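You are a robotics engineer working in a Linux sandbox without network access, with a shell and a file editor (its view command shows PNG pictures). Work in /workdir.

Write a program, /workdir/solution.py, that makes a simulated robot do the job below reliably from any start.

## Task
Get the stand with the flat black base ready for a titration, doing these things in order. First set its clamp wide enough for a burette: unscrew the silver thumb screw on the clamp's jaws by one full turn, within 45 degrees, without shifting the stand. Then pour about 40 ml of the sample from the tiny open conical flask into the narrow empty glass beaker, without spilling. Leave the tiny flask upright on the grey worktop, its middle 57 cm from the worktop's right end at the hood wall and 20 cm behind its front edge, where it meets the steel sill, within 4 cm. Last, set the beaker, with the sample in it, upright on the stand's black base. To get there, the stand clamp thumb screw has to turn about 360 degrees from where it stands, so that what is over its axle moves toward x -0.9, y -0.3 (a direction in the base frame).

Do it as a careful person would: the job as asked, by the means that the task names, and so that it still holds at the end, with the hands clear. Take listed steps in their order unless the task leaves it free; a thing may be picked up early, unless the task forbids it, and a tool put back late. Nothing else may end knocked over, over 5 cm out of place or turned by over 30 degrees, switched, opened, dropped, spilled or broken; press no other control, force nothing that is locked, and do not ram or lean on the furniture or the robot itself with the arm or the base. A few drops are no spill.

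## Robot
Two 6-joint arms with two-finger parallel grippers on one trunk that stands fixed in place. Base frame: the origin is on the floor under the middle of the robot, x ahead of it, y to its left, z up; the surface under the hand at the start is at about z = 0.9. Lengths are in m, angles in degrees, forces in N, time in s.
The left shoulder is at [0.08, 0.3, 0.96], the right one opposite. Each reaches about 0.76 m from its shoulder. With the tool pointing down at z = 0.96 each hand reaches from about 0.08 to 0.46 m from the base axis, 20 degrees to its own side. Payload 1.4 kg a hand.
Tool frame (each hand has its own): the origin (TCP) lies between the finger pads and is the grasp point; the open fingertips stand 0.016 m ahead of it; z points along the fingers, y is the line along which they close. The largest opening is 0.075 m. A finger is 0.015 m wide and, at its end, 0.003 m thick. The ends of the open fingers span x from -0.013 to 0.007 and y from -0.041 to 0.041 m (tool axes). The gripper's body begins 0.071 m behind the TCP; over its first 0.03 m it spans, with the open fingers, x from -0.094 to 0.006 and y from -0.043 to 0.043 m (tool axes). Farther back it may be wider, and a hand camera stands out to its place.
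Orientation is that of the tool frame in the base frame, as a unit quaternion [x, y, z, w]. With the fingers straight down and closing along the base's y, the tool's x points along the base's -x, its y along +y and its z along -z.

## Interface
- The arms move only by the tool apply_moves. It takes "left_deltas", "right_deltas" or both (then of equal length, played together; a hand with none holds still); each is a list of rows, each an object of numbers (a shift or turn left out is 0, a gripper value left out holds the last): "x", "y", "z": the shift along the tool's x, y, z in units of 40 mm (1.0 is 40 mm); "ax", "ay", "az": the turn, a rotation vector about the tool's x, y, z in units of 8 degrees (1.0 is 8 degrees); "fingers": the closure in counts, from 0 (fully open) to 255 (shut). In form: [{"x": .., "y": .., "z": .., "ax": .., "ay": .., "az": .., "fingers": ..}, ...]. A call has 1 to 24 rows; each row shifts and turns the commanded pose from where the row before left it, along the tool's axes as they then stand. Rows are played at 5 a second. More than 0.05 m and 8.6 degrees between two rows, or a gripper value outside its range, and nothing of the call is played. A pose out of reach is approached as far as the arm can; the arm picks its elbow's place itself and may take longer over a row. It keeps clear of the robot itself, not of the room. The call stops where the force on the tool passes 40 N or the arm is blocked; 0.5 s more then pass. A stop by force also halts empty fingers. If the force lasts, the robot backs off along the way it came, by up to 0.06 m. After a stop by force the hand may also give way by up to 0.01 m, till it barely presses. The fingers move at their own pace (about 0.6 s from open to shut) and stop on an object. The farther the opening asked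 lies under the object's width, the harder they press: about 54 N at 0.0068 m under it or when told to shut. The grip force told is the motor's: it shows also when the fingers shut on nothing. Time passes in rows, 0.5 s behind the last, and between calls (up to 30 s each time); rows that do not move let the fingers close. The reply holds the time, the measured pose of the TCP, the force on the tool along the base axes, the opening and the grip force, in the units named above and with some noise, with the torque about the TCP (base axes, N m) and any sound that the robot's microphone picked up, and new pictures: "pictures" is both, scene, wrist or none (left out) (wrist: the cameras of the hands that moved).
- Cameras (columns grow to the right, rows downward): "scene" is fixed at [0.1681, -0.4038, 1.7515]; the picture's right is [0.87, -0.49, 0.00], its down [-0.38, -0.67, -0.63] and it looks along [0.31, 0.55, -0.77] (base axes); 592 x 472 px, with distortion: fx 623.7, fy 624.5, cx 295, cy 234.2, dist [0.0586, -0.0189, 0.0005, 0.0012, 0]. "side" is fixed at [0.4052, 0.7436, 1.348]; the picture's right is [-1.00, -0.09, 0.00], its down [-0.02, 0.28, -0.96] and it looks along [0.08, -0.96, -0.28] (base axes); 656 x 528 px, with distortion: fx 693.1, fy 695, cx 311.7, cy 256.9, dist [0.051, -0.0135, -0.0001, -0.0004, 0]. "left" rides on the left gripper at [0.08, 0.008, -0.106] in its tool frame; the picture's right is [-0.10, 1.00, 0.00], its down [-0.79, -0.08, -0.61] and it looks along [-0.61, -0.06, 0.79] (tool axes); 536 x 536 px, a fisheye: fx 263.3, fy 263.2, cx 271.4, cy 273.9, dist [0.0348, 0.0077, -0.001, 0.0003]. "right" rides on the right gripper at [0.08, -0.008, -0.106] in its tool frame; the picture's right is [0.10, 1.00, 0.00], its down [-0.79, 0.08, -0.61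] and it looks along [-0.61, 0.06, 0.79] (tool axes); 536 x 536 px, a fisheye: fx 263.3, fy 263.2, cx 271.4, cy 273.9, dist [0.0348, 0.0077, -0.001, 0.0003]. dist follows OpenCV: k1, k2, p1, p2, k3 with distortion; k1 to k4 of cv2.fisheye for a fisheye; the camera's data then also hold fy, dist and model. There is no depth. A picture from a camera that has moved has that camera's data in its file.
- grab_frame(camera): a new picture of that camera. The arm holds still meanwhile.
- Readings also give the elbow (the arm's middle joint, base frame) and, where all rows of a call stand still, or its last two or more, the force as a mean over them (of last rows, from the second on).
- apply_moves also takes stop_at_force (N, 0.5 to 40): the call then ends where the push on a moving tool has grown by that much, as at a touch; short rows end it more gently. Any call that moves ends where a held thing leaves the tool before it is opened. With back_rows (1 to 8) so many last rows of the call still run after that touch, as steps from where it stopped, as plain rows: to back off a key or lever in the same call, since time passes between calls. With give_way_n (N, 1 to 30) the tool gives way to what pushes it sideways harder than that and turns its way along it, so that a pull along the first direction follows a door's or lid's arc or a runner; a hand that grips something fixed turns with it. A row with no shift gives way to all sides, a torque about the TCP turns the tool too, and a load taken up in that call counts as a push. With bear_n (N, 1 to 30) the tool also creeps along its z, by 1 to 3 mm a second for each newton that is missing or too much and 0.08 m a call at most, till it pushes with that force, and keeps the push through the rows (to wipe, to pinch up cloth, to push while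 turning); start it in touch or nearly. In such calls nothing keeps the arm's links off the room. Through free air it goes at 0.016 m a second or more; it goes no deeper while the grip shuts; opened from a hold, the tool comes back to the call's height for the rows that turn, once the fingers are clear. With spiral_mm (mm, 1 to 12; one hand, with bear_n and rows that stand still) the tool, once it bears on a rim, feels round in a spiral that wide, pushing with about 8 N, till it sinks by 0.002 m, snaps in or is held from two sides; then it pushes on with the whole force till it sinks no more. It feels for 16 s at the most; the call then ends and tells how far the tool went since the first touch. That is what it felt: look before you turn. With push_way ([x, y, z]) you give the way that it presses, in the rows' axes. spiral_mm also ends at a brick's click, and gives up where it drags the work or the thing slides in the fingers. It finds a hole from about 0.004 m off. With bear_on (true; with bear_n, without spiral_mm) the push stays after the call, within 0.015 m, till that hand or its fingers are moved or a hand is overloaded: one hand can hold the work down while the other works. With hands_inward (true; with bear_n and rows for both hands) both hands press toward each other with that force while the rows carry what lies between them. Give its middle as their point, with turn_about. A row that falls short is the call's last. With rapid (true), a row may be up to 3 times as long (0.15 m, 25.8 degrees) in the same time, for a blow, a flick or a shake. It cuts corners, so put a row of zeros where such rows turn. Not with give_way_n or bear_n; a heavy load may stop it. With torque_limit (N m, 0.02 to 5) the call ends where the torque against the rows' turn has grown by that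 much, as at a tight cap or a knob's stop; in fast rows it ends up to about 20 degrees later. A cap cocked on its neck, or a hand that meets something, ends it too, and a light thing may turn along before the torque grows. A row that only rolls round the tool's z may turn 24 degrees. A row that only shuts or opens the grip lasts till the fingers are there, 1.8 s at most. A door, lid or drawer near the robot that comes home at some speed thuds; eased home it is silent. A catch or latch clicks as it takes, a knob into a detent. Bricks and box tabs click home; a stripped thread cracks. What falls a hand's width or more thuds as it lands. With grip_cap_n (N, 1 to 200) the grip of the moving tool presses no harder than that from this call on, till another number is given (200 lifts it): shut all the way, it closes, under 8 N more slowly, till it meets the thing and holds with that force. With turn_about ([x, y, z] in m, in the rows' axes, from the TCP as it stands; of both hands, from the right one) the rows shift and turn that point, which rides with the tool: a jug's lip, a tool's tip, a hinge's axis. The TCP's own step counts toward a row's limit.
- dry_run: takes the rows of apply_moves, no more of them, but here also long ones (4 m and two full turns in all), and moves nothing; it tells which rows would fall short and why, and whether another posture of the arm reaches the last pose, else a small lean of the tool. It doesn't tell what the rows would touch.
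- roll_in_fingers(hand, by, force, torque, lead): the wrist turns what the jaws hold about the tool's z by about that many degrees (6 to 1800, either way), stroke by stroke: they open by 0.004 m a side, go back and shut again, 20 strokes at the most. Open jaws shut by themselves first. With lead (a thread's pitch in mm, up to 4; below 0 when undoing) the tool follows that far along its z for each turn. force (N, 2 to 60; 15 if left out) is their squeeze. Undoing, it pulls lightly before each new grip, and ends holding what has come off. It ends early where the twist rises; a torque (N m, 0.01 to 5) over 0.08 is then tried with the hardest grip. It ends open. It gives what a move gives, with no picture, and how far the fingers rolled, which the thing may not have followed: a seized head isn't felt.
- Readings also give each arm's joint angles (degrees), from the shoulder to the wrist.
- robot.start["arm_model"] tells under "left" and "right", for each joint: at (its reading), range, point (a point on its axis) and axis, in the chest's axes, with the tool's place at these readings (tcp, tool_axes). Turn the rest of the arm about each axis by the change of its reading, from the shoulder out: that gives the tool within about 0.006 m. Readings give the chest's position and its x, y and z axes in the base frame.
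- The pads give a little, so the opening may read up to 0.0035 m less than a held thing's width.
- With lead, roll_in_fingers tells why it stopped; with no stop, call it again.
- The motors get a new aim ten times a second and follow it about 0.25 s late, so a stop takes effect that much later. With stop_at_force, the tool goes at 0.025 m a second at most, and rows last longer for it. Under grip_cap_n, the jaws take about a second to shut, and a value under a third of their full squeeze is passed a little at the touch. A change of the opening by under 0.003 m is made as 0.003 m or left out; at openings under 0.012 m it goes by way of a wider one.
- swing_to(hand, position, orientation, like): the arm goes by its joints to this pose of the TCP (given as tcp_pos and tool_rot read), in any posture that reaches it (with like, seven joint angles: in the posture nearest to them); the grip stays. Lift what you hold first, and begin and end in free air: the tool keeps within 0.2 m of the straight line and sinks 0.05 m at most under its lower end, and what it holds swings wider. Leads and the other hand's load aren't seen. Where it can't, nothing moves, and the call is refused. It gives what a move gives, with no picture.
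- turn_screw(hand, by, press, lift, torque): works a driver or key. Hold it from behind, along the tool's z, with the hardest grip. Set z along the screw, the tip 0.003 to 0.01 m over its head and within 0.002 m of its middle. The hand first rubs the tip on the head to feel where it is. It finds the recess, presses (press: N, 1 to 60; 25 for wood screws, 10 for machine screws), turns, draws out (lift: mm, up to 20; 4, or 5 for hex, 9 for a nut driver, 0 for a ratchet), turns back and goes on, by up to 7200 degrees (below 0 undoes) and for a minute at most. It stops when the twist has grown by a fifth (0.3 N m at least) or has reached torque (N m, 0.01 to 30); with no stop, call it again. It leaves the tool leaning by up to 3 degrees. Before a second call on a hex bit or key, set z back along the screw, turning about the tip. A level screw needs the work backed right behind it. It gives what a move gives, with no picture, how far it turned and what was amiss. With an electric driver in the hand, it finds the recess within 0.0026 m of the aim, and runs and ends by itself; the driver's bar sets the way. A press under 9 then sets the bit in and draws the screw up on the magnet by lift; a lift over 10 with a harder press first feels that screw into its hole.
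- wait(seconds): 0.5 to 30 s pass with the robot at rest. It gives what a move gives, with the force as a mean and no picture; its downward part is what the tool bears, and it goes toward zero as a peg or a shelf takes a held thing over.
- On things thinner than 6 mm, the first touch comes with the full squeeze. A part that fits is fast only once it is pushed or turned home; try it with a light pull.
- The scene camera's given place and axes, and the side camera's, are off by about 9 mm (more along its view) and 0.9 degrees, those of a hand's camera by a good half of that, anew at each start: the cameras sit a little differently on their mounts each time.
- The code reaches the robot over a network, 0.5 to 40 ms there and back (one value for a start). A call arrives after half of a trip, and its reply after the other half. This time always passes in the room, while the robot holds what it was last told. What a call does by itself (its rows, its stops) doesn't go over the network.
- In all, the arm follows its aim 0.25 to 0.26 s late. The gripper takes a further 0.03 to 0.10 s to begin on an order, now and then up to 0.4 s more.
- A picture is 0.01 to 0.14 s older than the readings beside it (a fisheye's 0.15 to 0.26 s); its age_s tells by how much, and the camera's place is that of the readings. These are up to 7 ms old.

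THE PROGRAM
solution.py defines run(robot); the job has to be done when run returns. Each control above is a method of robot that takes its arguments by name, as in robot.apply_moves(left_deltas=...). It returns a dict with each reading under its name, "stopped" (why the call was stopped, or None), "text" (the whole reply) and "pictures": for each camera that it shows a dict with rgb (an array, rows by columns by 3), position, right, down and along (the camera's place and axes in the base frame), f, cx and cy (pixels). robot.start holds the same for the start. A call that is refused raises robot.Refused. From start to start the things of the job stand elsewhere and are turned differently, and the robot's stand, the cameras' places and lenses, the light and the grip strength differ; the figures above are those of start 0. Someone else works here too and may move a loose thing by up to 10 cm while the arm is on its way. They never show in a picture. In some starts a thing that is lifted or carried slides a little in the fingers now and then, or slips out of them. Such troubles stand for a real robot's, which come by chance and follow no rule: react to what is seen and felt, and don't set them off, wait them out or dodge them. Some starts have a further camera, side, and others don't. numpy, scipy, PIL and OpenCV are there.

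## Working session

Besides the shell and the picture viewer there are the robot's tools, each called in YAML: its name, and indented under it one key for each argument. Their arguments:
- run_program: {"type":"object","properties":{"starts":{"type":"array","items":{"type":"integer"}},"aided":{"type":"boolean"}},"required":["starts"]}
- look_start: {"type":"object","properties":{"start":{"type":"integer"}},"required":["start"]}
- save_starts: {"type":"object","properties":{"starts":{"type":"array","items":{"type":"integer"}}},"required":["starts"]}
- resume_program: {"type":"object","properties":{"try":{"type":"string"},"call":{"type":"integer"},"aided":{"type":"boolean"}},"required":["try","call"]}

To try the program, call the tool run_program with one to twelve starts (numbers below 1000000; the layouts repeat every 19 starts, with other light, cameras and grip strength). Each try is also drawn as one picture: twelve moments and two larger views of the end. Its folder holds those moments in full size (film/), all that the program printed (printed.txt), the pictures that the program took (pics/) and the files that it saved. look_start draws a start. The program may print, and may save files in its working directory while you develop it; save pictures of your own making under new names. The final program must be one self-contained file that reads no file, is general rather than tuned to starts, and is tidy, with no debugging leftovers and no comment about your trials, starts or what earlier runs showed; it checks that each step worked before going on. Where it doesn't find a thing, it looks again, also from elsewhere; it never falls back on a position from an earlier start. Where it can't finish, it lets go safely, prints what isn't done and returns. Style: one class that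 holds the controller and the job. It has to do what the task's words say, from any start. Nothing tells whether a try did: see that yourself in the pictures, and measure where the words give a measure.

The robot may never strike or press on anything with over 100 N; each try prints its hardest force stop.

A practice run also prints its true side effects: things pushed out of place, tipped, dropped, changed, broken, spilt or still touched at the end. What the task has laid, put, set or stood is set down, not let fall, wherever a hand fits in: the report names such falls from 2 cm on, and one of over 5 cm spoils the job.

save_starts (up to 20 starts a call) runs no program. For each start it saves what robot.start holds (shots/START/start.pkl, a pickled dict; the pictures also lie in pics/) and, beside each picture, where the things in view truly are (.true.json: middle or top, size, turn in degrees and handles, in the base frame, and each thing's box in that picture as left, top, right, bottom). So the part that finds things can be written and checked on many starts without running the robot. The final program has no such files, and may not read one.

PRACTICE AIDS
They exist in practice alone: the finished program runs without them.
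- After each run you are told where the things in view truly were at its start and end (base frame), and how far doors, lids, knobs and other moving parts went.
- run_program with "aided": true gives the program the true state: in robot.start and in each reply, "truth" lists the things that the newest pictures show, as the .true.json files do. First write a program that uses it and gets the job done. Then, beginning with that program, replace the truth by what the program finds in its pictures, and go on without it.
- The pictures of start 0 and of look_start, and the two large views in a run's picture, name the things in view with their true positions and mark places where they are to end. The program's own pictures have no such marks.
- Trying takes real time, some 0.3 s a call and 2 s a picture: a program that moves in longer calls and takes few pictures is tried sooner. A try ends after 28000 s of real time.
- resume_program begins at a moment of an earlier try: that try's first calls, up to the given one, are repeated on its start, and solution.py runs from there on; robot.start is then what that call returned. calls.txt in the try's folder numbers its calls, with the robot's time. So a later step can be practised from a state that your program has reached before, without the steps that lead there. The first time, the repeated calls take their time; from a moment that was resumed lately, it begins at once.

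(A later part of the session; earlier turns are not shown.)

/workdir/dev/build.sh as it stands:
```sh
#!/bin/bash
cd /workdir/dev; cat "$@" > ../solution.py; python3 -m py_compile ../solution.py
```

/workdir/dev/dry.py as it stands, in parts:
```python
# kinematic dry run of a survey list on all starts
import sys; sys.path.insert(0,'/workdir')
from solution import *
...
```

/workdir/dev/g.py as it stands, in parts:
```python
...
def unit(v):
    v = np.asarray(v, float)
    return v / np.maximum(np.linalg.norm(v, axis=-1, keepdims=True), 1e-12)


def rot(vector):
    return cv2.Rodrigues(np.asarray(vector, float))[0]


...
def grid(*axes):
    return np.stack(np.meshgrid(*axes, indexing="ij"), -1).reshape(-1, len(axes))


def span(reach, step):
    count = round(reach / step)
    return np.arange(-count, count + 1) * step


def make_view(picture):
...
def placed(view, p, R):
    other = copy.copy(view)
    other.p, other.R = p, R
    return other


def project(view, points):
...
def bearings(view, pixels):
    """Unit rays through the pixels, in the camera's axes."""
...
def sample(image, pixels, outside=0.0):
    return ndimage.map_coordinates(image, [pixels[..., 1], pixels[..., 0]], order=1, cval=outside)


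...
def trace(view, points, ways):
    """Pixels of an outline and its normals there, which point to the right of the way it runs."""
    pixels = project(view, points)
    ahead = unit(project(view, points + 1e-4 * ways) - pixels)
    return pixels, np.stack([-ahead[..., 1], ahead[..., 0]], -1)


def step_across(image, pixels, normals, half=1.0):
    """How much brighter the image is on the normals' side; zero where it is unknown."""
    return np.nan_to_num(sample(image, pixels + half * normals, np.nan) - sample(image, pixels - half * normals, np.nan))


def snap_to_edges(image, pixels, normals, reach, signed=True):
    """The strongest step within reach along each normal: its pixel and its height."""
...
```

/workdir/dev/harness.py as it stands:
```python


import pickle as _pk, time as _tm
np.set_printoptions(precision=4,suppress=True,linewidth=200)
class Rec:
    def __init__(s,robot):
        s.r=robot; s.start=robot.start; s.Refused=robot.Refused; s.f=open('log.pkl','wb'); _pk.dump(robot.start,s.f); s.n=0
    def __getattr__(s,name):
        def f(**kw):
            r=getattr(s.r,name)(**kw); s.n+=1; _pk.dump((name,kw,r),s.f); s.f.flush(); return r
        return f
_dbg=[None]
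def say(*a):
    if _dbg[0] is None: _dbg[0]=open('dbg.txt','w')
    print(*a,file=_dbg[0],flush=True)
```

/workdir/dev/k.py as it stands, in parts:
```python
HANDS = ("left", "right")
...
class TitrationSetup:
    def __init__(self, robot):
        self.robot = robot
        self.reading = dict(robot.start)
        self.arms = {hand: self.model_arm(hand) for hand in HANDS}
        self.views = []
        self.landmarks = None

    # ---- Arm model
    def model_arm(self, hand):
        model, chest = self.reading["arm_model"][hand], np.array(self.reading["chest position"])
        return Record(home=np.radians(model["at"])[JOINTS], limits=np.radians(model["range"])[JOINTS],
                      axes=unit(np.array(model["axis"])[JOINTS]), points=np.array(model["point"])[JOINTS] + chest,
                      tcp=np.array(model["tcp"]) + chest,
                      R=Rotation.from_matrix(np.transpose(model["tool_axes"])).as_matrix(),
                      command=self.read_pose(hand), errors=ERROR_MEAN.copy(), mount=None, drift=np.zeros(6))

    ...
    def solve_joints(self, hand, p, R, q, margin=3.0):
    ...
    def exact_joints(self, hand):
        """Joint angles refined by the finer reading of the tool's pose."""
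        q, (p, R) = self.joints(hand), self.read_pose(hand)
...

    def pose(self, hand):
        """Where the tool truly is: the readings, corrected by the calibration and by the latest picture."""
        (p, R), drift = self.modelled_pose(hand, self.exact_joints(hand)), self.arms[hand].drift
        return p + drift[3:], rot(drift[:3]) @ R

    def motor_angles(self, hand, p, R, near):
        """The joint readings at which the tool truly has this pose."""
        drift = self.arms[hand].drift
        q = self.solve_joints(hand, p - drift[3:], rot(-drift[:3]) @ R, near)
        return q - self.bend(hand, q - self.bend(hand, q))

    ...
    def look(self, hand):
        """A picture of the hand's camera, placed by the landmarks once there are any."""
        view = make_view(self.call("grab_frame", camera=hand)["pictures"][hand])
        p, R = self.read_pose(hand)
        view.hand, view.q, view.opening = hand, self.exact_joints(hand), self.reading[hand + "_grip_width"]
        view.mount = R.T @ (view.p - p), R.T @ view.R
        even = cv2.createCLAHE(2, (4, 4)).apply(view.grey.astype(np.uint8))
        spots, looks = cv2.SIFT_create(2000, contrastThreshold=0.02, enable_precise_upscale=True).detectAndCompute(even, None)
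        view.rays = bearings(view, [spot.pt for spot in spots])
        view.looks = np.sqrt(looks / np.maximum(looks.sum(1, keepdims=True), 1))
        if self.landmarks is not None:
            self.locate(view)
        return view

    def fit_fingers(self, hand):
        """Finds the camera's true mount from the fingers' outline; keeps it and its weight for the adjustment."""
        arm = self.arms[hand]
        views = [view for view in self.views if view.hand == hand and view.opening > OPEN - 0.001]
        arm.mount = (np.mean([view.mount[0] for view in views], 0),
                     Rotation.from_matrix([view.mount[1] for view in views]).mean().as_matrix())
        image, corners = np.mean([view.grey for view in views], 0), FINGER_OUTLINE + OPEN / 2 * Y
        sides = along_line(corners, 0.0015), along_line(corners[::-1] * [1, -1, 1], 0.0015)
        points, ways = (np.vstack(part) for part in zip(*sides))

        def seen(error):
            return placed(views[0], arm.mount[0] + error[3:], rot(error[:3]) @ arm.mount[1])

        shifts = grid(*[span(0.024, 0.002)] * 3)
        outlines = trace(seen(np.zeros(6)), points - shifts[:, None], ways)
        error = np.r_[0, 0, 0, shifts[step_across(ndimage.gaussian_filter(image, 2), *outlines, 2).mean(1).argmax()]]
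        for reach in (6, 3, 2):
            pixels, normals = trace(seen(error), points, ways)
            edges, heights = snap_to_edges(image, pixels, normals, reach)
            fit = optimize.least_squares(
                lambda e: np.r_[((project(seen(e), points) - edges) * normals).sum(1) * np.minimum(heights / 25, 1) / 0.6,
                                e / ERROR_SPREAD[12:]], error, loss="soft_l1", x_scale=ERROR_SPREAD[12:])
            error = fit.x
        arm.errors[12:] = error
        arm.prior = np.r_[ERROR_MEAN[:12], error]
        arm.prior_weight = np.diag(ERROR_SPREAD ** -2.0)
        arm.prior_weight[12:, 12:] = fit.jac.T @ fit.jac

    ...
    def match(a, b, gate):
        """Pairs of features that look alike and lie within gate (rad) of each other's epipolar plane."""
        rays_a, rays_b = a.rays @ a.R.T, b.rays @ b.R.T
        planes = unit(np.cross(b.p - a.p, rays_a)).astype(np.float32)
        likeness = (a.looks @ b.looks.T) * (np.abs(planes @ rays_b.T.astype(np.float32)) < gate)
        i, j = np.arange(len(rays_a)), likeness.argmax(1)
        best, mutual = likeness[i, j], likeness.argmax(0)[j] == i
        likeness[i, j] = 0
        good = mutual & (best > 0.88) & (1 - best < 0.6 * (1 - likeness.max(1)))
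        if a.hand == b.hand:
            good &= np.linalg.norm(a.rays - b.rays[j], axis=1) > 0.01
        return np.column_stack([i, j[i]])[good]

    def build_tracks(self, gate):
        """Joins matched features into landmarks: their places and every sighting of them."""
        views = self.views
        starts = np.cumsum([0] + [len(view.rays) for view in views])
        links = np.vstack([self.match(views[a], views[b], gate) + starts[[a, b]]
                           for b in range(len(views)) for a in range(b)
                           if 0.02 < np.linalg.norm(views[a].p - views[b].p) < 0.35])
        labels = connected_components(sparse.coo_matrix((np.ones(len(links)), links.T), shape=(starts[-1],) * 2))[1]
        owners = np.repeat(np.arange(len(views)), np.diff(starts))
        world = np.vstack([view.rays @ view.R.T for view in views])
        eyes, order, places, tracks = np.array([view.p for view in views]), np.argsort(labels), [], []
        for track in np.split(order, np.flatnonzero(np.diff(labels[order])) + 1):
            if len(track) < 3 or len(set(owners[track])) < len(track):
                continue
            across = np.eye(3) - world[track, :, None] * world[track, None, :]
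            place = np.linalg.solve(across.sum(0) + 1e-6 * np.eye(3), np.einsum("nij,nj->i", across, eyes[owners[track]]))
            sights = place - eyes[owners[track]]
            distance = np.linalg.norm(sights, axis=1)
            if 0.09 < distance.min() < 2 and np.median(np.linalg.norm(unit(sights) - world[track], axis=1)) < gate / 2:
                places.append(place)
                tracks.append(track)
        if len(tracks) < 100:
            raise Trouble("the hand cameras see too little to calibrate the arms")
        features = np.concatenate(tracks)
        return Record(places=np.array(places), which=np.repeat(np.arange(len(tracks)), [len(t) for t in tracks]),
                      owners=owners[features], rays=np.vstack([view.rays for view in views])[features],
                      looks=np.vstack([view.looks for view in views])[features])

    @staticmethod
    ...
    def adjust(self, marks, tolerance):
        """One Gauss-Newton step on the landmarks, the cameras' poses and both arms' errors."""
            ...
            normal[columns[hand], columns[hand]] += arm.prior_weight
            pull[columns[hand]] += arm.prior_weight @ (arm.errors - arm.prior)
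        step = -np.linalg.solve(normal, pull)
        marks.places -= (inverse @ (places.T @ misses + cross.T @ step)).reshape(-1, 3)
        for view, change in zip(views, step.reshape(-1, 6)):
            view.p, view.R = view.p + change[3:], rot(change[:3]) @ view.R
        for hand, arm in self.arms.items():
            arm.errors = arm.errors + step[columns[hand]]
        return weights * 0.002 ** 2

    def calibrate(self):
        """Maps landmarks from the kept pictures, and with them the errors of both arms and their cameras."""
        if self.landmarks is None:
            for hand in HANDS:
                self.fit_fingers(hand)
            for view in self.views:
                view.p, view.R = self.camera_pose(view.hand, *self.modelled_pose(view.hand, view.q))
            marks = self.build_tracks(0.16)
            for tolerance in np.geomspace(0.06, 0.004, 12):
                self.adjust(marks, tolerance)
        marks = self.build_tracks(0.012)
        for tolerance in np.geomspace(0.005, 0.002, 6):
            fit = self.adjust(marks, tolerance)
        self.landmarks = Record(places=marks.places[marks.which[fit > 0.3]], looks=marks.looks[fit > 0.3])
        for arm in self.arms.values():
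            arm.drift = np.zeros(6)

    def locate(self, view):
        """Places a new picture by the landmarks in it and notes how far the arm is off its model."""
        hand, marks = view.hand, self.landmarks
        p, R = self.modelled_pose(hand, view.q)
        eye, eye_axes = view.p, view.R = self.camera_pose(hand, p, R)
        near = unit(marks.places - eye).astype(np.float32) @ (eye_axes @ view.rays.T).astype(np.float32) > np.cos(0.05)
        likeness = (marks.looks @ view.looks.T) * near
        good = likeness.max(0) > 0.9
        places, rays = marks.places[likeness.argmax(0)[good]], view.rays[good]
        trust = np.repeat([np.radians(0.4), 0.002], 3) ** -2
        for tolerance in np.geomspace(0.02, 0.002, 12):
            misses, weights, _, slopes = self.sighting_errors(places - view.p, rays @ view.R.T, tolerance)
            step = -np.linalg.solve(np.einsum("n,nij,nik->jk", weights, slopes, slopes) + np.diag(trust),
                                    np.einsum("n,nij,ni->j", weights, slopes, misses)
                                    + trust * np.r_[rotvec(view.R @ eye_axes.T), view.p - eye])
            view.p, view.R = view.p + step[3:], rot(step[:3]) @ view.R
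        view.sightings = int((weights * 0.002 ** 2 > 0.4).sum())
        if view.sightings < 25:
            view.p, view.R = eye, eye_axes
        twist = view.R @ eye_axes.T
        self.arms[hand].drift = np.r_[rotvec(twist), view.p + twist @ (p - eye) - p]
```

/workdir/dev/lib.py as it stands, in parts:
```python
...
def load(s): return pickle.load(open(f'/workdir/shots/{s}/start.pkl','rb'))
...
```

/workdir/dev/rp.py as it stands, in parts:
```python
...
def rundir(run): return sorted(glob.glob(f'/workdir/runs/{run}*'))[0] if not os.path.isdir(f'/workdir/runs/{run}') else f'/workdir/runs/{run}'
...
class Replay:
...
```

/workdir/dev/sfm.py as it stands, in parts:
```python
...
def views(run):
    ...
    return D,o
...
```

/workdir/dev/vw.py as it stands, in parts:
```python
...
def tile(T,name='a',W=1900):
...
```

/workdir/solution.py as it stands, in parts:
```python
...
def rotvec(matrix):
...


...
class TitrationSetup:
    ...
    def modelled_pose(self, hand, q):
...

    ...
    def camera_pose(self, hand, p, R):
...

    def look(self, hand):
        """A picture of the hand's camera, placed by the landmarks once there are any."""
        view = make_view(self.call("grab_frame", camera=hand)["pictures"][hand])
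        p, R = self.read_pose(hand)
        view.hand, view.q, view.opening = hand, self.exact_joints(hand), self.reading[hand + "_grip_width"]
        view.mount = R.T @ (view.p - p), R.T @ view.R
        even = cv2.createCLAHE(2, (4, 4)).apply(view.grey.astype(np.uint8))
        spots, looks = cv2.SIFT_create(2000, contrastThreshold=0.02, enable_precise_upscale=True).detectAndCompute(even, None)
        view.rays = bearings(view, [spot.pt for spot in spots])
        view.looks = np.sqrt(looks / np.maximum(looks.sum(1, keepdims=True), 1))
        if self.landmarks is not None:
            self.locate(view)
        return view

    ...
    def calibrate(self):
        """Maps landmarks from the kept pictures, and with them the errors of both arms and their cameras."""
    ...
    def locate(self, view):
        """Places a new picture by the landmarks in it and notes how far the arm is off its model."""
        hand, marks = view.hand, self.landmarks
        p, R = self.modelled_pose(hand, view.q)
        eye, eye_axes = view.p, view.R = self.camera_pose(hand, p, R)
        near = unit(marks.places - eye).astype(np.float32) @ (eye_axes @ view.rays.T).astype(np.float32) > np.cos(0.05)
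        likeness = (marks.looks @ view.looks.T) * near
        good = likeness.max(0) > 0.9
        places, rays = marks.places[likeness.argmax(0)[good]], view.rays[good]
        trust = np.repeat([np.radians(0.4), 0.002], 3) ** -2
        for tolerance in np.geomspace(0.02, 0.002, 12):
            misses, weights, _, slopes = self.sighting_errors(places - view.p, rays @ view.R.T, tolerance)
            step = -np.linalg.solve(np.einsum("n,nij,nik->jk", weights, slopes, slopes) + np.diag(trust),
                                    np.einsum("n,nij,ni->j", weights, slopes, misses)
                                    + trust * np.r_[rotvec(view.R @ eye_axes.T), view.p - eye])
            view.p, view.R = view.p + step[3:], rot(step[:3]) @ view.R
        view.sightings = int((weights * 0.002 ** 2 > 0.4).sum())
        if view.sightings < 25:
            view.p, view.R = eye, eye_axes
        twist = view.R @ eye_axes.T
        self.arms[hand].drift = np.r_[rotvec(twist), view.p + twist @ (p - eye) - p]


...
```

```bash
cd /workdir/dev; export OMP_NUM_THREADS=1; cat > tp.py <<'E'
# offline truth by PnP on the big map (dev only)
import pickle,numpy as np,cv2
from scipy.spatial.transform import Rotation
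M=pickle.load(open('/workdir/dev/map.pkl','rb')); MD=M['d'].astype(np.float32); MX=M['X'][M['pi']]
def _u(v): return v/np.linalg.norm(v,axis=-1,keepdims=True)
def offset(start):
    import glob,json
    if 'truth' in start: T={t['name']:t for t in start['truth']}; return np.array(T['hood worktop']['centre'])-[0.725,0.905,0.885]
def truepose(v,o):
    p=v.p-o; R=v.R.copy(); dist=np.linalg.norm(M['cp']-p,axis=1); sel=np.argsort(dist)[:15000]
    P=MX[sel]; L=(MD[sel]@v.looks.T)*(_u(P-p).astype(np.float32)@(R@v.rays.T).astype(np.float32)>np.cos(0.09))
    g=L.max(0)>0.9; P=P[L.argmax(0)[g]]; r=v.rays[g]
    for tol in np.geomspace(0.04,0.002,20):
        rw=r@R.T; a=_u(np.cross(rw,[.3,.2,.9])); B=np.stack([a,np.cross(rw,a)],1); d=P-p
        m=np.einsum('nij,nj->ni',B,_u(d)); w=1/(1+(m**2).sum(1)/tol**2); J=B/np.linalg.norm(d,axis=1)[:,None,None]; J=np.concatenate([np.cross(J,d[:,None]),-J],2)
        s=-np.linalg.solve(np.einsum('n,nij,nik->jk',w,J,J)+1e-3*np.eye(6),np.einsum('n,nij,ni->j',w,J,m)); p=p+s[3:]; R=cv2.Rodrigues(s[:3])[0]@R
    return p+o,R,int((w>0.4).sum())
E
cat > t5.py <<'E'
import sys,time; sys.path.insert(0,'/workdir')
from solution import *
import solution as S, rp, tp
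S.say=lambda *a:None
for run in sys.argv[1:]:
    r=rp.Replay(run); j=TitrationSetup(r); o=tp.offset(r.start); t=time.time()
    j.move=lambda *a,**k:None
    def nxt():
        while r.n<len(r.L) and r.L[r.n][0]!='grab_frame': j.reading.update(r.L[r.n][2]); r.n+=1
        return r.L[r.n][1]['camera'] if r.n<len(r.L) else None
    for k in range(16): j.views.append(j.look(nxt()))
    j.calibrate(); print(run,time.time()-t,len(j.landmarks.places),np.mean([len(v.rays) for v in j.views]))
    def rep(v):
        p,R,n=tp.truepose(v,o); pm,Rm=j.camera_pose(v.hand,*j.modelled_pose(v.hand,v.q))
        print(v.hand[0],getattr(v,'sightings',''),n,np.degrees(rotvec(v.R@R.T)).round(2),((v.p-p)*1000).round(1),'model',np.degrees(rotvec(Rm@R.T)).round(2),((pm-p)*1000).round(1))
    for v in j.views[::3]: rep(v)
    while (h:=nxt()): rep(j.look(h))
E
python3 t5.py 005_start0 005_start13
```

```text
005_start0 10.554318904876709 2364 1945.875
l  123 [-0.32 -0.22 -0.1 ] [-3.7 -3.6 -9.2] model [-0.21 -0.24 -0.12] [ -3.9  -2.7 -10. ]
l  115 [-0.33 -0.21 -0.13] [-4.7 -1.8 -7.8] model [-0.37 -0.06  0.05] [-5.6 -1.6 -8.5]
l  102 [-0.32 -0.12 -0.11] [-4.3 -1.7 -8.2] model [-0.38 -0.1  -0.08] [-3.9 -1.7 -7.8]
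r  121 [-0.19 -0.02 -0.  ] [-5.1  3.8 -5. ] model [-0.24  0.01  0.06] [-4.7  3.3 -5.4]
r  137 [-0.23 -0.    0.03] [-5.5  0.8 -4.8] model [-0.18  0.09 -0.11] [-4.6  0.4 -4.4]
r  120 [-0.2   0.03  0.01] [-3.2  3.7 -4.9] model [-0.27  0.05  0.09] [-4.2  2.9 -5.6]
r 74 170 [-0.23 -0.05  0.  ] [-5.8  3.2 -4.9] model [-0.19  0.09  0.3 ] [-5.4  2.8 -4.7]
r 43 196 [-0.17 -0.09  0.08] [-6.3  1.7 -6.4] model [-0.17  0.07  0.14] [-5.   2.9 -3.7]
r 23 121 [-0.17 -0.02 -0.07] [-6.4  3.5 -4.4] model [-0.17 -0.02 -0.07] [-6.4  3.5 -4.4]
r 14 91 [-0.23 -0.04  0.  ] [-6.6  4.4 -6.2] model [-0.23 -0.04  0.  ] [-6.6  4.4 -6.2]
r 4 154 [-0.05 -0.02 -0.05] [-7.7  3.9 -5.1] model [-0.05 -0.02 -0.05] [-7.7  3.9 -5.1]
r 6 147 [-0.04  0.07 -0.11] [-7.8  3.3 -4.8] model [-0.04  0.07 -0.11] [-7.8  3.3 -4.8]
r 5 113 [-0.05  0.    0.28] [-7.4  6.9 -5.3] model [-0.05  0.    0.28] [-7.4  6.9 -5.3]
r 5 115 [-0.06 -0.03 -0.06] [-7.4  4.2 -5.7] model [-0.06 -0.03 -0.06] [-7.4  4.2 -5.7]
l 33 136 [-0.25 -0.16 -0.06] [-6.3 -3.1 -6.3] model [-0.3  -0.13 -0.3 ] [-5.8 -3.1 -7.6]
l 17 139 [-0.27 -0.18 -0.13] [-5.9 -2.6 -8.1] model [-0.27 -0.18 -0.13] [-5.9 -2.6 -8.1]
005_start13 8.048340320587158 2003 1578.625
l  106 [-0.13  0.09 -0.19] [-3.1 -5.3 -6.9] model [-0.15  0.01 -0.17] [-3.1 -4.6 -7.1]
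l  152 [-0.01 -0.01 -0.11] [-5.4 -5.3 -6.5] model [ 0.03  0.07 -0.08] [-5.6 -4.1 -7.3]
l  76 [0.06 0.09 0.01] [-5.4 -6.5 -5.9] model [-0.04  0.19  0.06] [-5.3 -6.8 -5.5]
r  125 [0.   0.17 0.01] [-3.9 -0.5 -6.1] model [0.   0.12 0.13] [-4.  -0.7 -6.2]
r  131 [ 0.    0.15 -0.04] [-4.8 -2.3 -5.8] model [-0.03  0.13 -0.26] [-4.1 -2.8 -5.8]
r  113 [0.01 0.13 0.01] [-3.4 -0.7 -6.1] model [-0.06  0.11  0.15] [-3.6 -0.7 -6.2]
r 47 136 [0.06 0.07 0.03] [-4.5 -0.3 -6.8] model [-0.04  0.1   0.28] [-4.1 -0.8 -6.2]
r 42 152 [-0.01  0.19  0.03] [-5.4 -0.8 -6.4] model [-0.02  0.06  0.25] [-3.4  0.9 -5.7]
r 13 80 [-0.04  0.04 -0.01] [-5.6 -0.4 -6.2] model [-0.04  0.04 -0.01] [-5.6 -0.4 -6.2]
r 8 54 [ 0.14 -0.05  0.17] [-6.5  0.7 -9.3] model [ 0.14 -0.05  0.17] [-6.5  0.7 -9.3]
r 5 99 [0.14 0.03 0.18] [-6.9 -0.8 -7.9] model [0.14 0.03 0.18] [-6.9 -0.8 -7.9]
r 1 102 [-0.01  0.07  0.12] [-7.9 -0.2 -6.5] model [-0.01  0.07  0.12] [-7.9 -0.2 -6.5]
r 4 84 [ 0.14 -0.01  0.3 ] [-6.9  2.8 -7.6] model [ 0.14 -0.01  0.3 ] [-6.9  2.8 -7.6]
r 7 89 [0.13 0.01 0.03] [-7.5  0.2 -7.7] model [0.13 0.01 0.03] [-7.5  0.2 -7.7]
l 49 131 [-0.04 -0.02 -0.21] [-5.4 -4.3 -6.4] model [ 0.03 -0.08 -0.37] [-5.4 -5.5 -6.3]
l 18 113 [ 0.05 -0.16 -0.18] [-6.1 -4.2 -6.5] model [ 0.05 -0.16 -0.18] [-6.1 -4.2 -6.5]
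```

```bash
cd /workdir/dev; export OMP_NUM_THREADS=1; cat > bm.py <<'E'
from g import *
import pickle
np.set_printoptions(precision=4,suppress=True,linewidth=170)
VS=pickle.load(open('views.pkl','rb')); Ls={}
V=[]
for v in VS:
    if '003' not in v['run'] or v['n']<60 or v['name'] not in('left','right'): continue
    if v['run'] not in Ls: Ls[v['run']]=pickle.load(open(v['run']+'/log.pkl','rb'))['log']
    u=placed(make_view(Ls[v['run']][v['i']]['pic']),v['p'],v['R']); u.i=v['i']; u.run=v['run']; V.append(u)
def outline(m,eye,pick=None):
    # m: cx,cy,yaw,topx,topy,ztop,botx,boty,zbot
    R=rot([0,0,m[2]]); P=[];Wy=[];pk=[]
    for k,(n,t) in enumerate(((X,Y),(Y,-X),(-X,-Y),(-Y,X))):
        top=np.r_[m[0],m[1],m[5]]+R@(n*[m[3],m[4],0]); bot=np.r_[m[0],m[1],m[8]]+R@(n*[m[6],m[7],0])
        out=np.cross(R@t,top-bot); vis=(eye-top)@out>0 if pick is None else pick[k]; pk.append(vis)
        L=np.abs(t)@[0.075,0.048,0]; P.append((bot if vis else top)+np.outer(np.linspace(-L,L,16),R@t)); Wy.append(np.tile(R@t,(16,1)))
    return np.vstack(P),np.vstack(Wy),pk
if __name__=='__main__':
  m=np.array([0.519,-0.065,0,0.085,0.055,0.919,0.09,0.064,0.903])
  for reach in(8,5,3,2,2):
    obs=[]
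    for v in V:
        P,Wy,pk=outline(m,v.p); px,n=trace(v,P,Wy); q,s=snap_to_edges(v.grey,px,n,reach); obs.append((v,pk,q,n,np.minimum(s/25,1)*(np.linalg.norm(px-v.c,axis=1)<290)))
    f=lambda m:np.concatenate([((project(v,outline(m,v.p,pk)[0])-q)*n).sum(1)*s/0.7 for v,pk,q,n,s in obs])
    o=optimize.least_squares(f,m,loss='cauchy',x_scale=0.001,max_nfev=8); m=o.x; print(m,np.median(np.abs(o.fun[o.fun!=0]))*.7,np.mean([s.mean() for *_,s in obs]))
  T=[]
  for v in V:
    if 'start7' in v.run and v.i in(5,6,10,15,34,35):
        px=project(v,outline(m,v.p)[0]); c=px.mean(0).astype(int); im=cv2.warpAffine(v.rgb[...,::-1],np.array([[2.5,0,310-2.5*c[0]],[0,2.5,220-2.5*c[1]]]),(620,440),flags=cv2.INTER_CUBIC); im=(255*(im/255)**.6).astype(np.uint8)
        for u in px: cv2.circle(im,tuple(np.round((u-c)*2.5+[310,220]).astype(int)),1,(0,0,255),-1)
        T.append(im[::-1,::-1])
  from vw import tile; tile(T)
E
time python3 bm.py
```

```text
[ 0.5219 -0.061  -0.0001  0.0889  0.0542  0.9192  0.0963  0.0644  0.9012] 0.6418889954732837 0.779376
[ 0.5241 -0.0611  0.0011  0.0926  0.0582  0.9158  0.0988  0.0643  0.9015] 0.4229513969444705 0.8008251
[ 0.5242 -0.061   0.0008  0.0929  0.0584  0.9156  0.0991  0.0641  0.9016] 0.3527721162268058 0.7717002
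[ 0.5242 -0.0611  0.0007  0.0928  0.0585  0.9155  0.0992  0.064   0.9015] 0.26724235168919247 0.7136924
[ 0.5243 -0.0611  0.0008  0.0928  0.0585  0.9155  0.0992  0.0639  0.9015] 0.25611899853623005 0.71124107
real	0m21.403s
user	0m19.159s
sys	0m0.423s
```

View /workdir/pics/a.png

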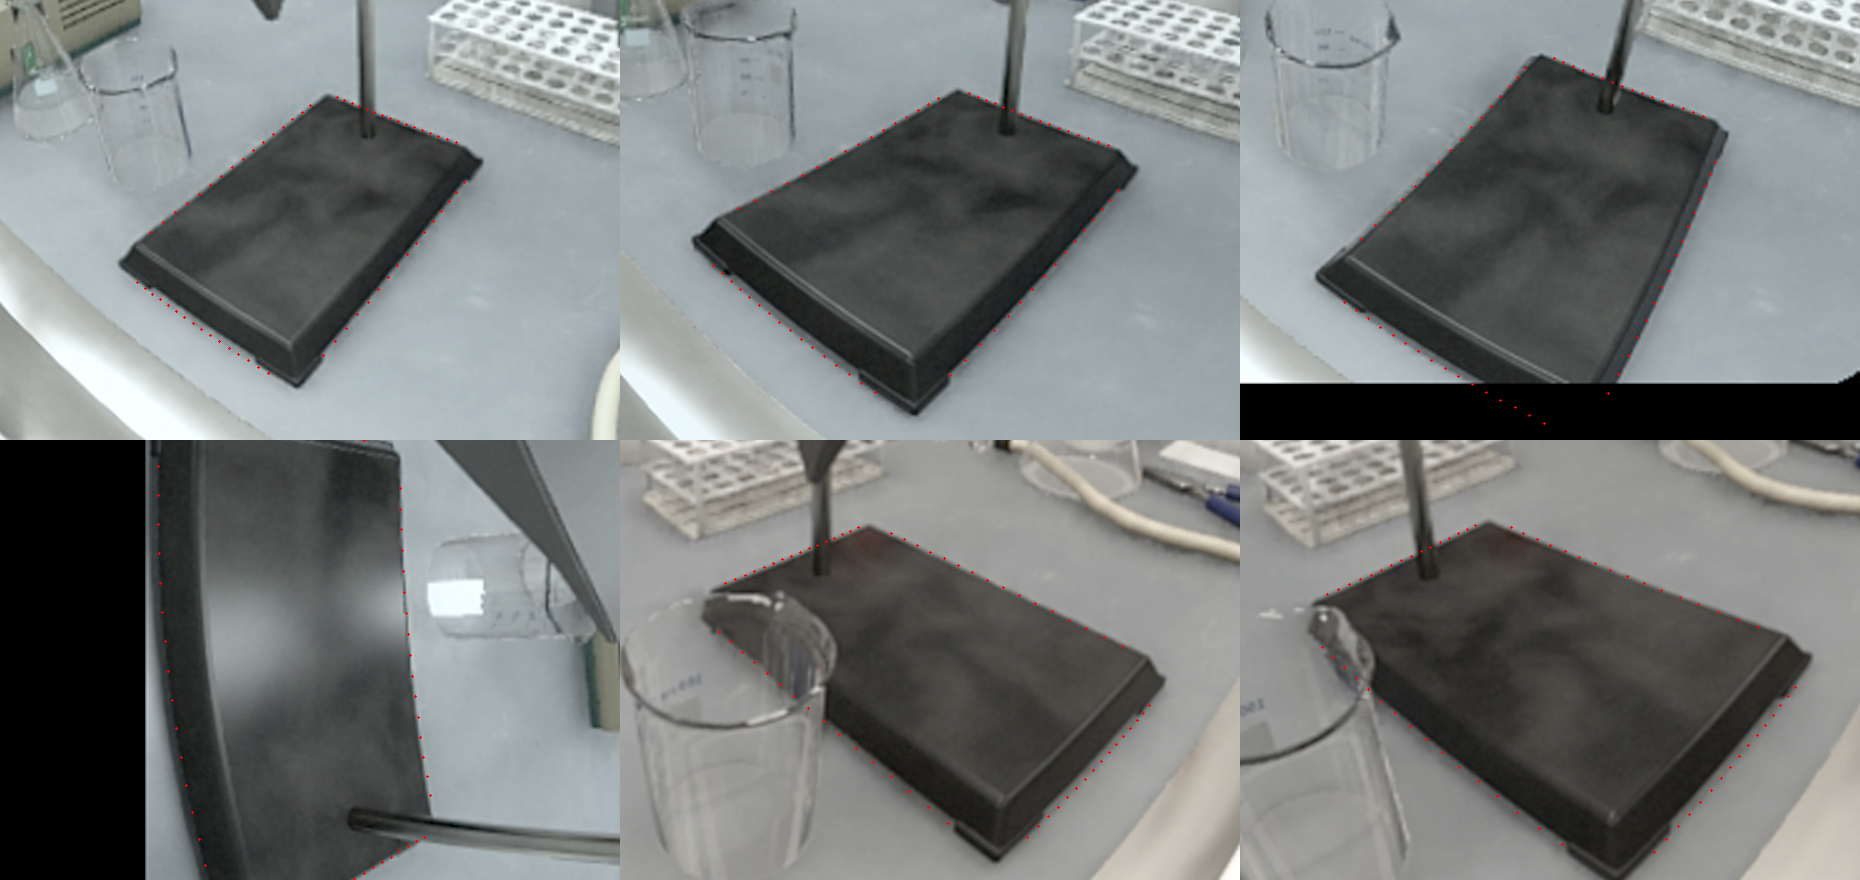

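```bash
cd /workdir/dev; export OMP_NUM_THREADS=1; sed -i 's/\[0.075,0.048,0\]/[0.07,0.036,0]/; s/m=np.array(\[0.519.*/m=np.array([0.526,-0.061,0,0.091,0.0585,0.9155,0.097,0.064,0.902])/; s/reach in(8,5,3,2,2)/reach in(5,4,3,2)/' bm.py; python3 bm.py
cat > wm.py <<'E'
from bm import *
a0=unit([0.32,-0.95,0])
def wing(m,eye):
    # x,y,z,yaw,angle,half len,half width,half thick
    a=rot([0,0,m[3]])@a0; R=rot(a*m[4])@np.c_[Z,a,np.cross(Z,a)]; h=m[5:8]; P=[];Wy=[];
    for k in range(3):
        i,j=(k+1)%3,(k+2)%3; n=[8,5,1][k]
        for si in(1,-1):
            for sj in(1,-1):
                c=m[:3]+R[:,i]*si*h[i]+R[:,j]*sj*h[j]
                P.append(c+np.outer(((np.arange(n)+.5)/n*2-1)*h[k]*.9,R[:,k])); 
                vi=(eye-c)@R[:,i]*si>0; vj=(eye-c)@R[:,j]*sj>0; Wy.append(np.tile(R[:,k]*(vi!=vj),(n,1)))
    return np.vstack(P),np.vstack(Wy)
W=np.array([0.558,-0.095,1.11])
U=[v for v in V if np.linalg.norm(v.p-W)<0.25 and np.linalg.norm(project(v,W)-v.c)<200 and v.p[1]<-0.12]
print(len(U))
def score(m):
    s=0
    for v in U:
        P,Wy=wing(m,v.p); g=np.abs(Wy).sum(1)>0; s+=np.sqrt(np.abs(step_across(v.grey,*trace(v,P[g],Wy[g])))+3).mean()
    return -s/len(U)
best=min((np.r_[W+d,0,np.radians(t),0.009,0.005,0.0012] for d in grid(*[span(0.003,0.0015)]*3) for t in (-20,)),key=score); print(best,score(best))
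sc=np.array([1,1,1,50,80,.5,.5,.3])/1000
o=optimize.minimize(lambda x:score(best+x*sc),np.zeros(8),method='Nelder-Mead',options=dict(initial_simplex=np.vstack([np.zeros(8),np.eye(8)]),maxfev=500)); m=best+o.x*sc; print(m,o.fun,np.degrees(m[3:5]))
T=[]
for v in U[::max(1,len(U)//12)][:12]:
    P,Wy=wing(m,v.p); px=project(v,P[np.abs(Wy).sum(1)>0]); c=px.mean(0).astype(int); im=cv2.warpAffine(v.rgb[...,::-1],np.array([[6,0,155-6.*c[0]],[0,6,150-6*c[1]]]),(310,300),flags=cv2.INTER_CUBIC)
    for u in px: cv2.circle(im,tuple(np.round((u-c)*6+[155,150]).astype(int)),1,(0,0,255),-1)
    T.append(im)
from vw import tile; tile(T)
# rod
def rod(m,eye):
    P=[];Wy=[]
    for z in np.r_[np.linspace(0.94,1.07,14),np.linspace(1.16,1.3,14)]:
        c=np.r_[m[0]+m[3]*(z-1.11),m[1]+m[4]*(z-1.11),z]; n=unit(np.cross(c-eye,Z))
        for s in(1,-1): P.append(c+s*m[2]*n); Wy.append(Z)
    return np.array(P),np.array(Wy)
U=[v for v in V if np.linalg.norm(v.p-W)<0.3][::2]
def s2(m): return -np.mean([np.sqrt(np.abs(step_across(v.grey,*trace(v,*rod(m,v.p))))+3).mean() for v in U])
b=np.array([0.585,-0.062,0.0045,0,0]); sc=np.array([2,2,.5,5,5])/1000
o=optimize.minimize(lambda x:s2(b+x*sc),np.zeros(5),method='Nelder-Mead',options=dict(initial_simplex=np.vstack([np.zeros(5),np.eye(5)]),maxfev=150)); print(b+o.x*sc,o.fun)
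E
time python3 wm.py
```

```text
[ 0.5243 -0.0611  0.0003  0.0928  0.0584  0.9156  0.099   0.0642  0.9017] 0.42785847743187716 0.8165463
[ 0.5243 -0.061   0.0002  0.0928  0.0584  0.9156  0.099   0.064   0.9016] 0.407857215568391 0.8011965
[ 0.5243 -0.061   0.0004  0.0928  0.0584  0.9156  0.099   0.064   0.9016] 0.30694156782442694 0.7736087
[ 0.5243 -0.061   0.      0.0928  0.0585  0.9156  0.0992  0.0639  0.9014] 0.2673564104759638 0.71901155
59
[ 0.558  -0.092   1.1085  0.     -0.3491  0.009   0.005   0.0012] -6.4726405
[ 0.5579 -0.0921  1.1089  0.0404 -0.3656  0.0088  0.0048  0.0012] -6.766872882843018 [  2.316  -20.9501]
[ 0.5903 -0.0588 -0.      0.0055  0.0195] -5.681158542633057
real	0m35.144s
user	0m33.393s
sys	0m0.253s
```

View /workdir/pics/a.png

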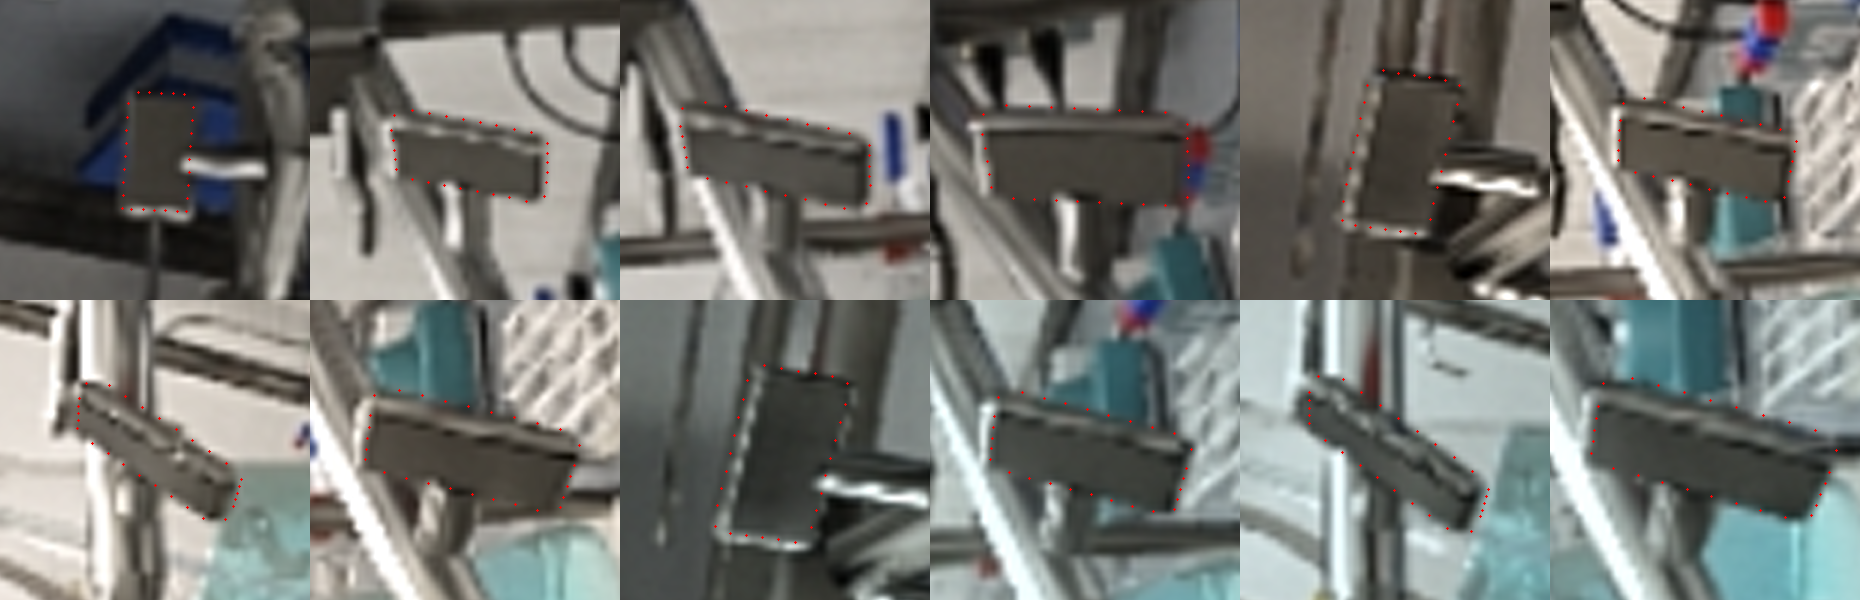

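```bash
cd /workdir/dev; export OMP_NUM_THREADS=1; python3 - <<'E'
s=open('k.py').read()
i=s.index('    def locate(self, view):'); s=s[:i].rstrip()+'\n'
s=s.replace('''        """A picture of the hand's camera, placed by the landmarks once there are any."""
''','''        """A picture of the hand's camera, at its true place once the arms are calibrated."""
''')
i=s.index('        even = cv2.createCLAHE'); k=s.index('    def fit_fingers')
s=s[:i]+'''        if self.calibrated:
            view.p, view.R = self.camera_pose(hand, *self.pose(hand))
        return view

    @staticmethod
    def describe(view):
        even = cv2.createCLAHE(2, (4, 4)).apply(view.grey.astype(np.uint8))
        spots, looks = cv2.SIFT_create(3000, contrastThreshold=0.015, enable_precise_upscale=True).detectAndCompute(even, None)
        view.rays = bearings(view, [spot.pt for spot in spots])
        view.looks = np.sqrt(looks / np.maximum(looks.sum(1, keepdims=True), 1))

'''+s[k:]
i=s.index('    def calibrate(self):')
s=s[:i]+'''    def calibrate(self):
        """Works out the errors of both arms and their cameras from the survey's pictures."""
        for hand in HANDS:
            self.fit_fingers(hand)
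        for view in self.views:
            self.describe(view)
            view.p, view.R = self.camera_pose(view.hand, *self.modelled_pose(view.hand, view.q))
        for gate, tolerances in ((0.16, np.geomspace(0.06, 0.004, 12)), (0.012, np.geomspace(0.005, 0.002, 6))):
            marks = self.build_tracks(gate)
            for tolerance in tolerances:
                self.adjust(marks, tolerance)
        self.calibrated = True
'''
s=s.replace("        self.landmarks = None\n","        self.calibrated = False\n").replace(", drift=np.zeros(6))",")")
s=s.replace('''        """Where the tool truly is: the readings, corrected by the calibration and by the latest picture."""
        (p, R), drift = self.modelled_pose(hand, self.exact_joints(hand)), self.arms[hand].drift
        return p + drift[3:], rot(drift[:3]) @ R
''','''        """Where the tool truly is: the readings, corrected by the calibration."""
        return self.modelled_pose(hand, self.exact_joints(hand))
''').replace('''        drift = self.arms[hand].drift
        q = self.solve_joints(hand, p - drift[3:], rot(-drift[:3]) @ R, near)
''','''        q = self.solve_joints(hand, p, R, near)
''').replace('''        return weights * 0.002 ** 2
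''','').replace(''',
                      looks=np.vstack([view.looks for view in views])[features])''',')')
s=s.replace("(best > 0.88) & (1 - best < 0.6 *","(best > 0.85) & (1 - best < 0.68 *")
open('k.py','w').write(s)
E
./build.sh g.py k.py harness.py e5.py
cat > ld.py <<'E'
# load a run: calibrated job + all later views (cached)
import sys,time,os,pickle; sys.path.insert(0,'/workdir')
from solution import *
import solution as S, rp
from vw import tile
S.say=print
def loadrun(run,n=16,fresh=False):
    r=rp.Replay(run); j=TitrationSetup(r); cache=rp.rundir(run)+'/calib.pkl'
    def nxt():
        while r.n<len(r.L) and r.L[r.n][0]!='grab_frame': j.reading.update(r.L[r.n][2]); r.n+=1
        return r.L[r.n][1]['camera'] if r.n<len(r.L) else None
    for k in range(n): j.views.append(j.look(nxt()))
    if os.path.exists(cache) and not fresh:
        A,P=pickle.load(open(cache,'rb')); j.calibrated=True
        for h in HANDS: j.arms[h].errors,j.arms[h].mount=A[h]
        for v,(p,R) in zip(j.views,P): v.p,v.R=p,R
    else:
        j.calibrate(); pickle.dump(({h:(a.errors,a.mount) for h,a in j.arms.items()},[(v.p,v.R) for v in j.views]),open(cache,'wb'))
    later=[]
    while (h:=nxt()):
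        if h not in HANDS: r.n+=1; continue
        v=j.look(h); v.call=r.n; v.tool=j.pose(h); v.truth=j.reading.get('truth'); later.append(v)
    j.truth={t['name']:t for t in r.start.get('truth',[])}
    return j,later
def crop(v,P,scale,size=(310,300),pts=None,gain=1,label='',up=True):
    c=project(v,P); u=project(v,np.asarray(P)+0.001*Z)-c; ang=np.degrees(np.arctan2(u[0],-u[1])) if up else 0
    M=cv2.getRotationMatrix2D(tuple(map(float,c)),ang,scale); M[:,2]+=np.array(size)/2-c
    im=cv2.warpAffine(np.ascontiguousarray(v.rgb[...,::-1]),M,size,flags=cv2.INTER_CUBIC); im=(255*(im/255)**(1/gain)).astype(np.uint8)
    for k,Q in enumerate([] if pts is None else pts if isinstance(pts,list) else [pts]):
        for u in project(v,Q).reshape(-1,2): cv2.circle(im,tuple(np.round(M@[*u,1]).astype(int)),1,[(0,0,255),(0,255,0),(255,0,255)][k%3],-1)
    cv2.putText(im,label,(3,14),0,0.45,(0,255,255),1)
    return im
E
cat > t6.py <<'E'
from ld import *
import warnings; warnings.simplefilter('ignore')
T=[]
for run in ('005_start0','005_start1','005_start13','005_start9'):
    j,later=loadrun(run,fresh=True)
    print([np.degrees(a.errors[:6]).round(2) for a in j.arms.values()])
    xs,ys=np.arange(0.85,0.25,-0.002),np.arange(0.4,-0.68,-0.0025); G=grid(xs,ys,[0.9]).reshape(len(xs),len(ys),3); A=[]
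    for v in j.views:
        px=project(v,G); im=np.stack([sample(v.rgb[...,c].astype(np.float32),px,np.nan) for c in range(3)],-1)
        im[(px[...,1]>235)|(np.linalg.norm(px-v.c,axis=-1)>285)]=np.nan; A.append(im)
    T.append(cv2.resize(np.nan_to_num(np.nanmedian(A,0))[...,::-1].astype(np.uint8),None,fx=2,fy=1.6))
tile(T)
E
time python3 t6.py
```

```text
Traceback (most recent call last):
  File "/workdir/dev/t6.py", line 5, in <module>
    j,later=loadrun(run,fresh=True)
            ~~~~~~~^^^^^^^^^^^^^^^^
  File "/workdir/dev/ld.py", line 18, in loadrun
    j.calibrate(); pickle.dump(({h:(a.errors,a.mount) for h,a in j.arms.items()},[(v.p,v.R) for v in j.views]),open(cache,'wb'))
    ~~~~~~~~~~~^^
  File "/workdir/solution.py", line 408, in calibrate
    marks = self.build_tracks(gate)
  File "/workdir/solution.py", line 324, in build_tracks
    links = np.vstack([self.match(views[a], views[b], gate) + starts[[a, b]]
ValueError: need at least one array to concatenate

real	0m10.590s
user	0m8.008s
sys	0m1.399s
```

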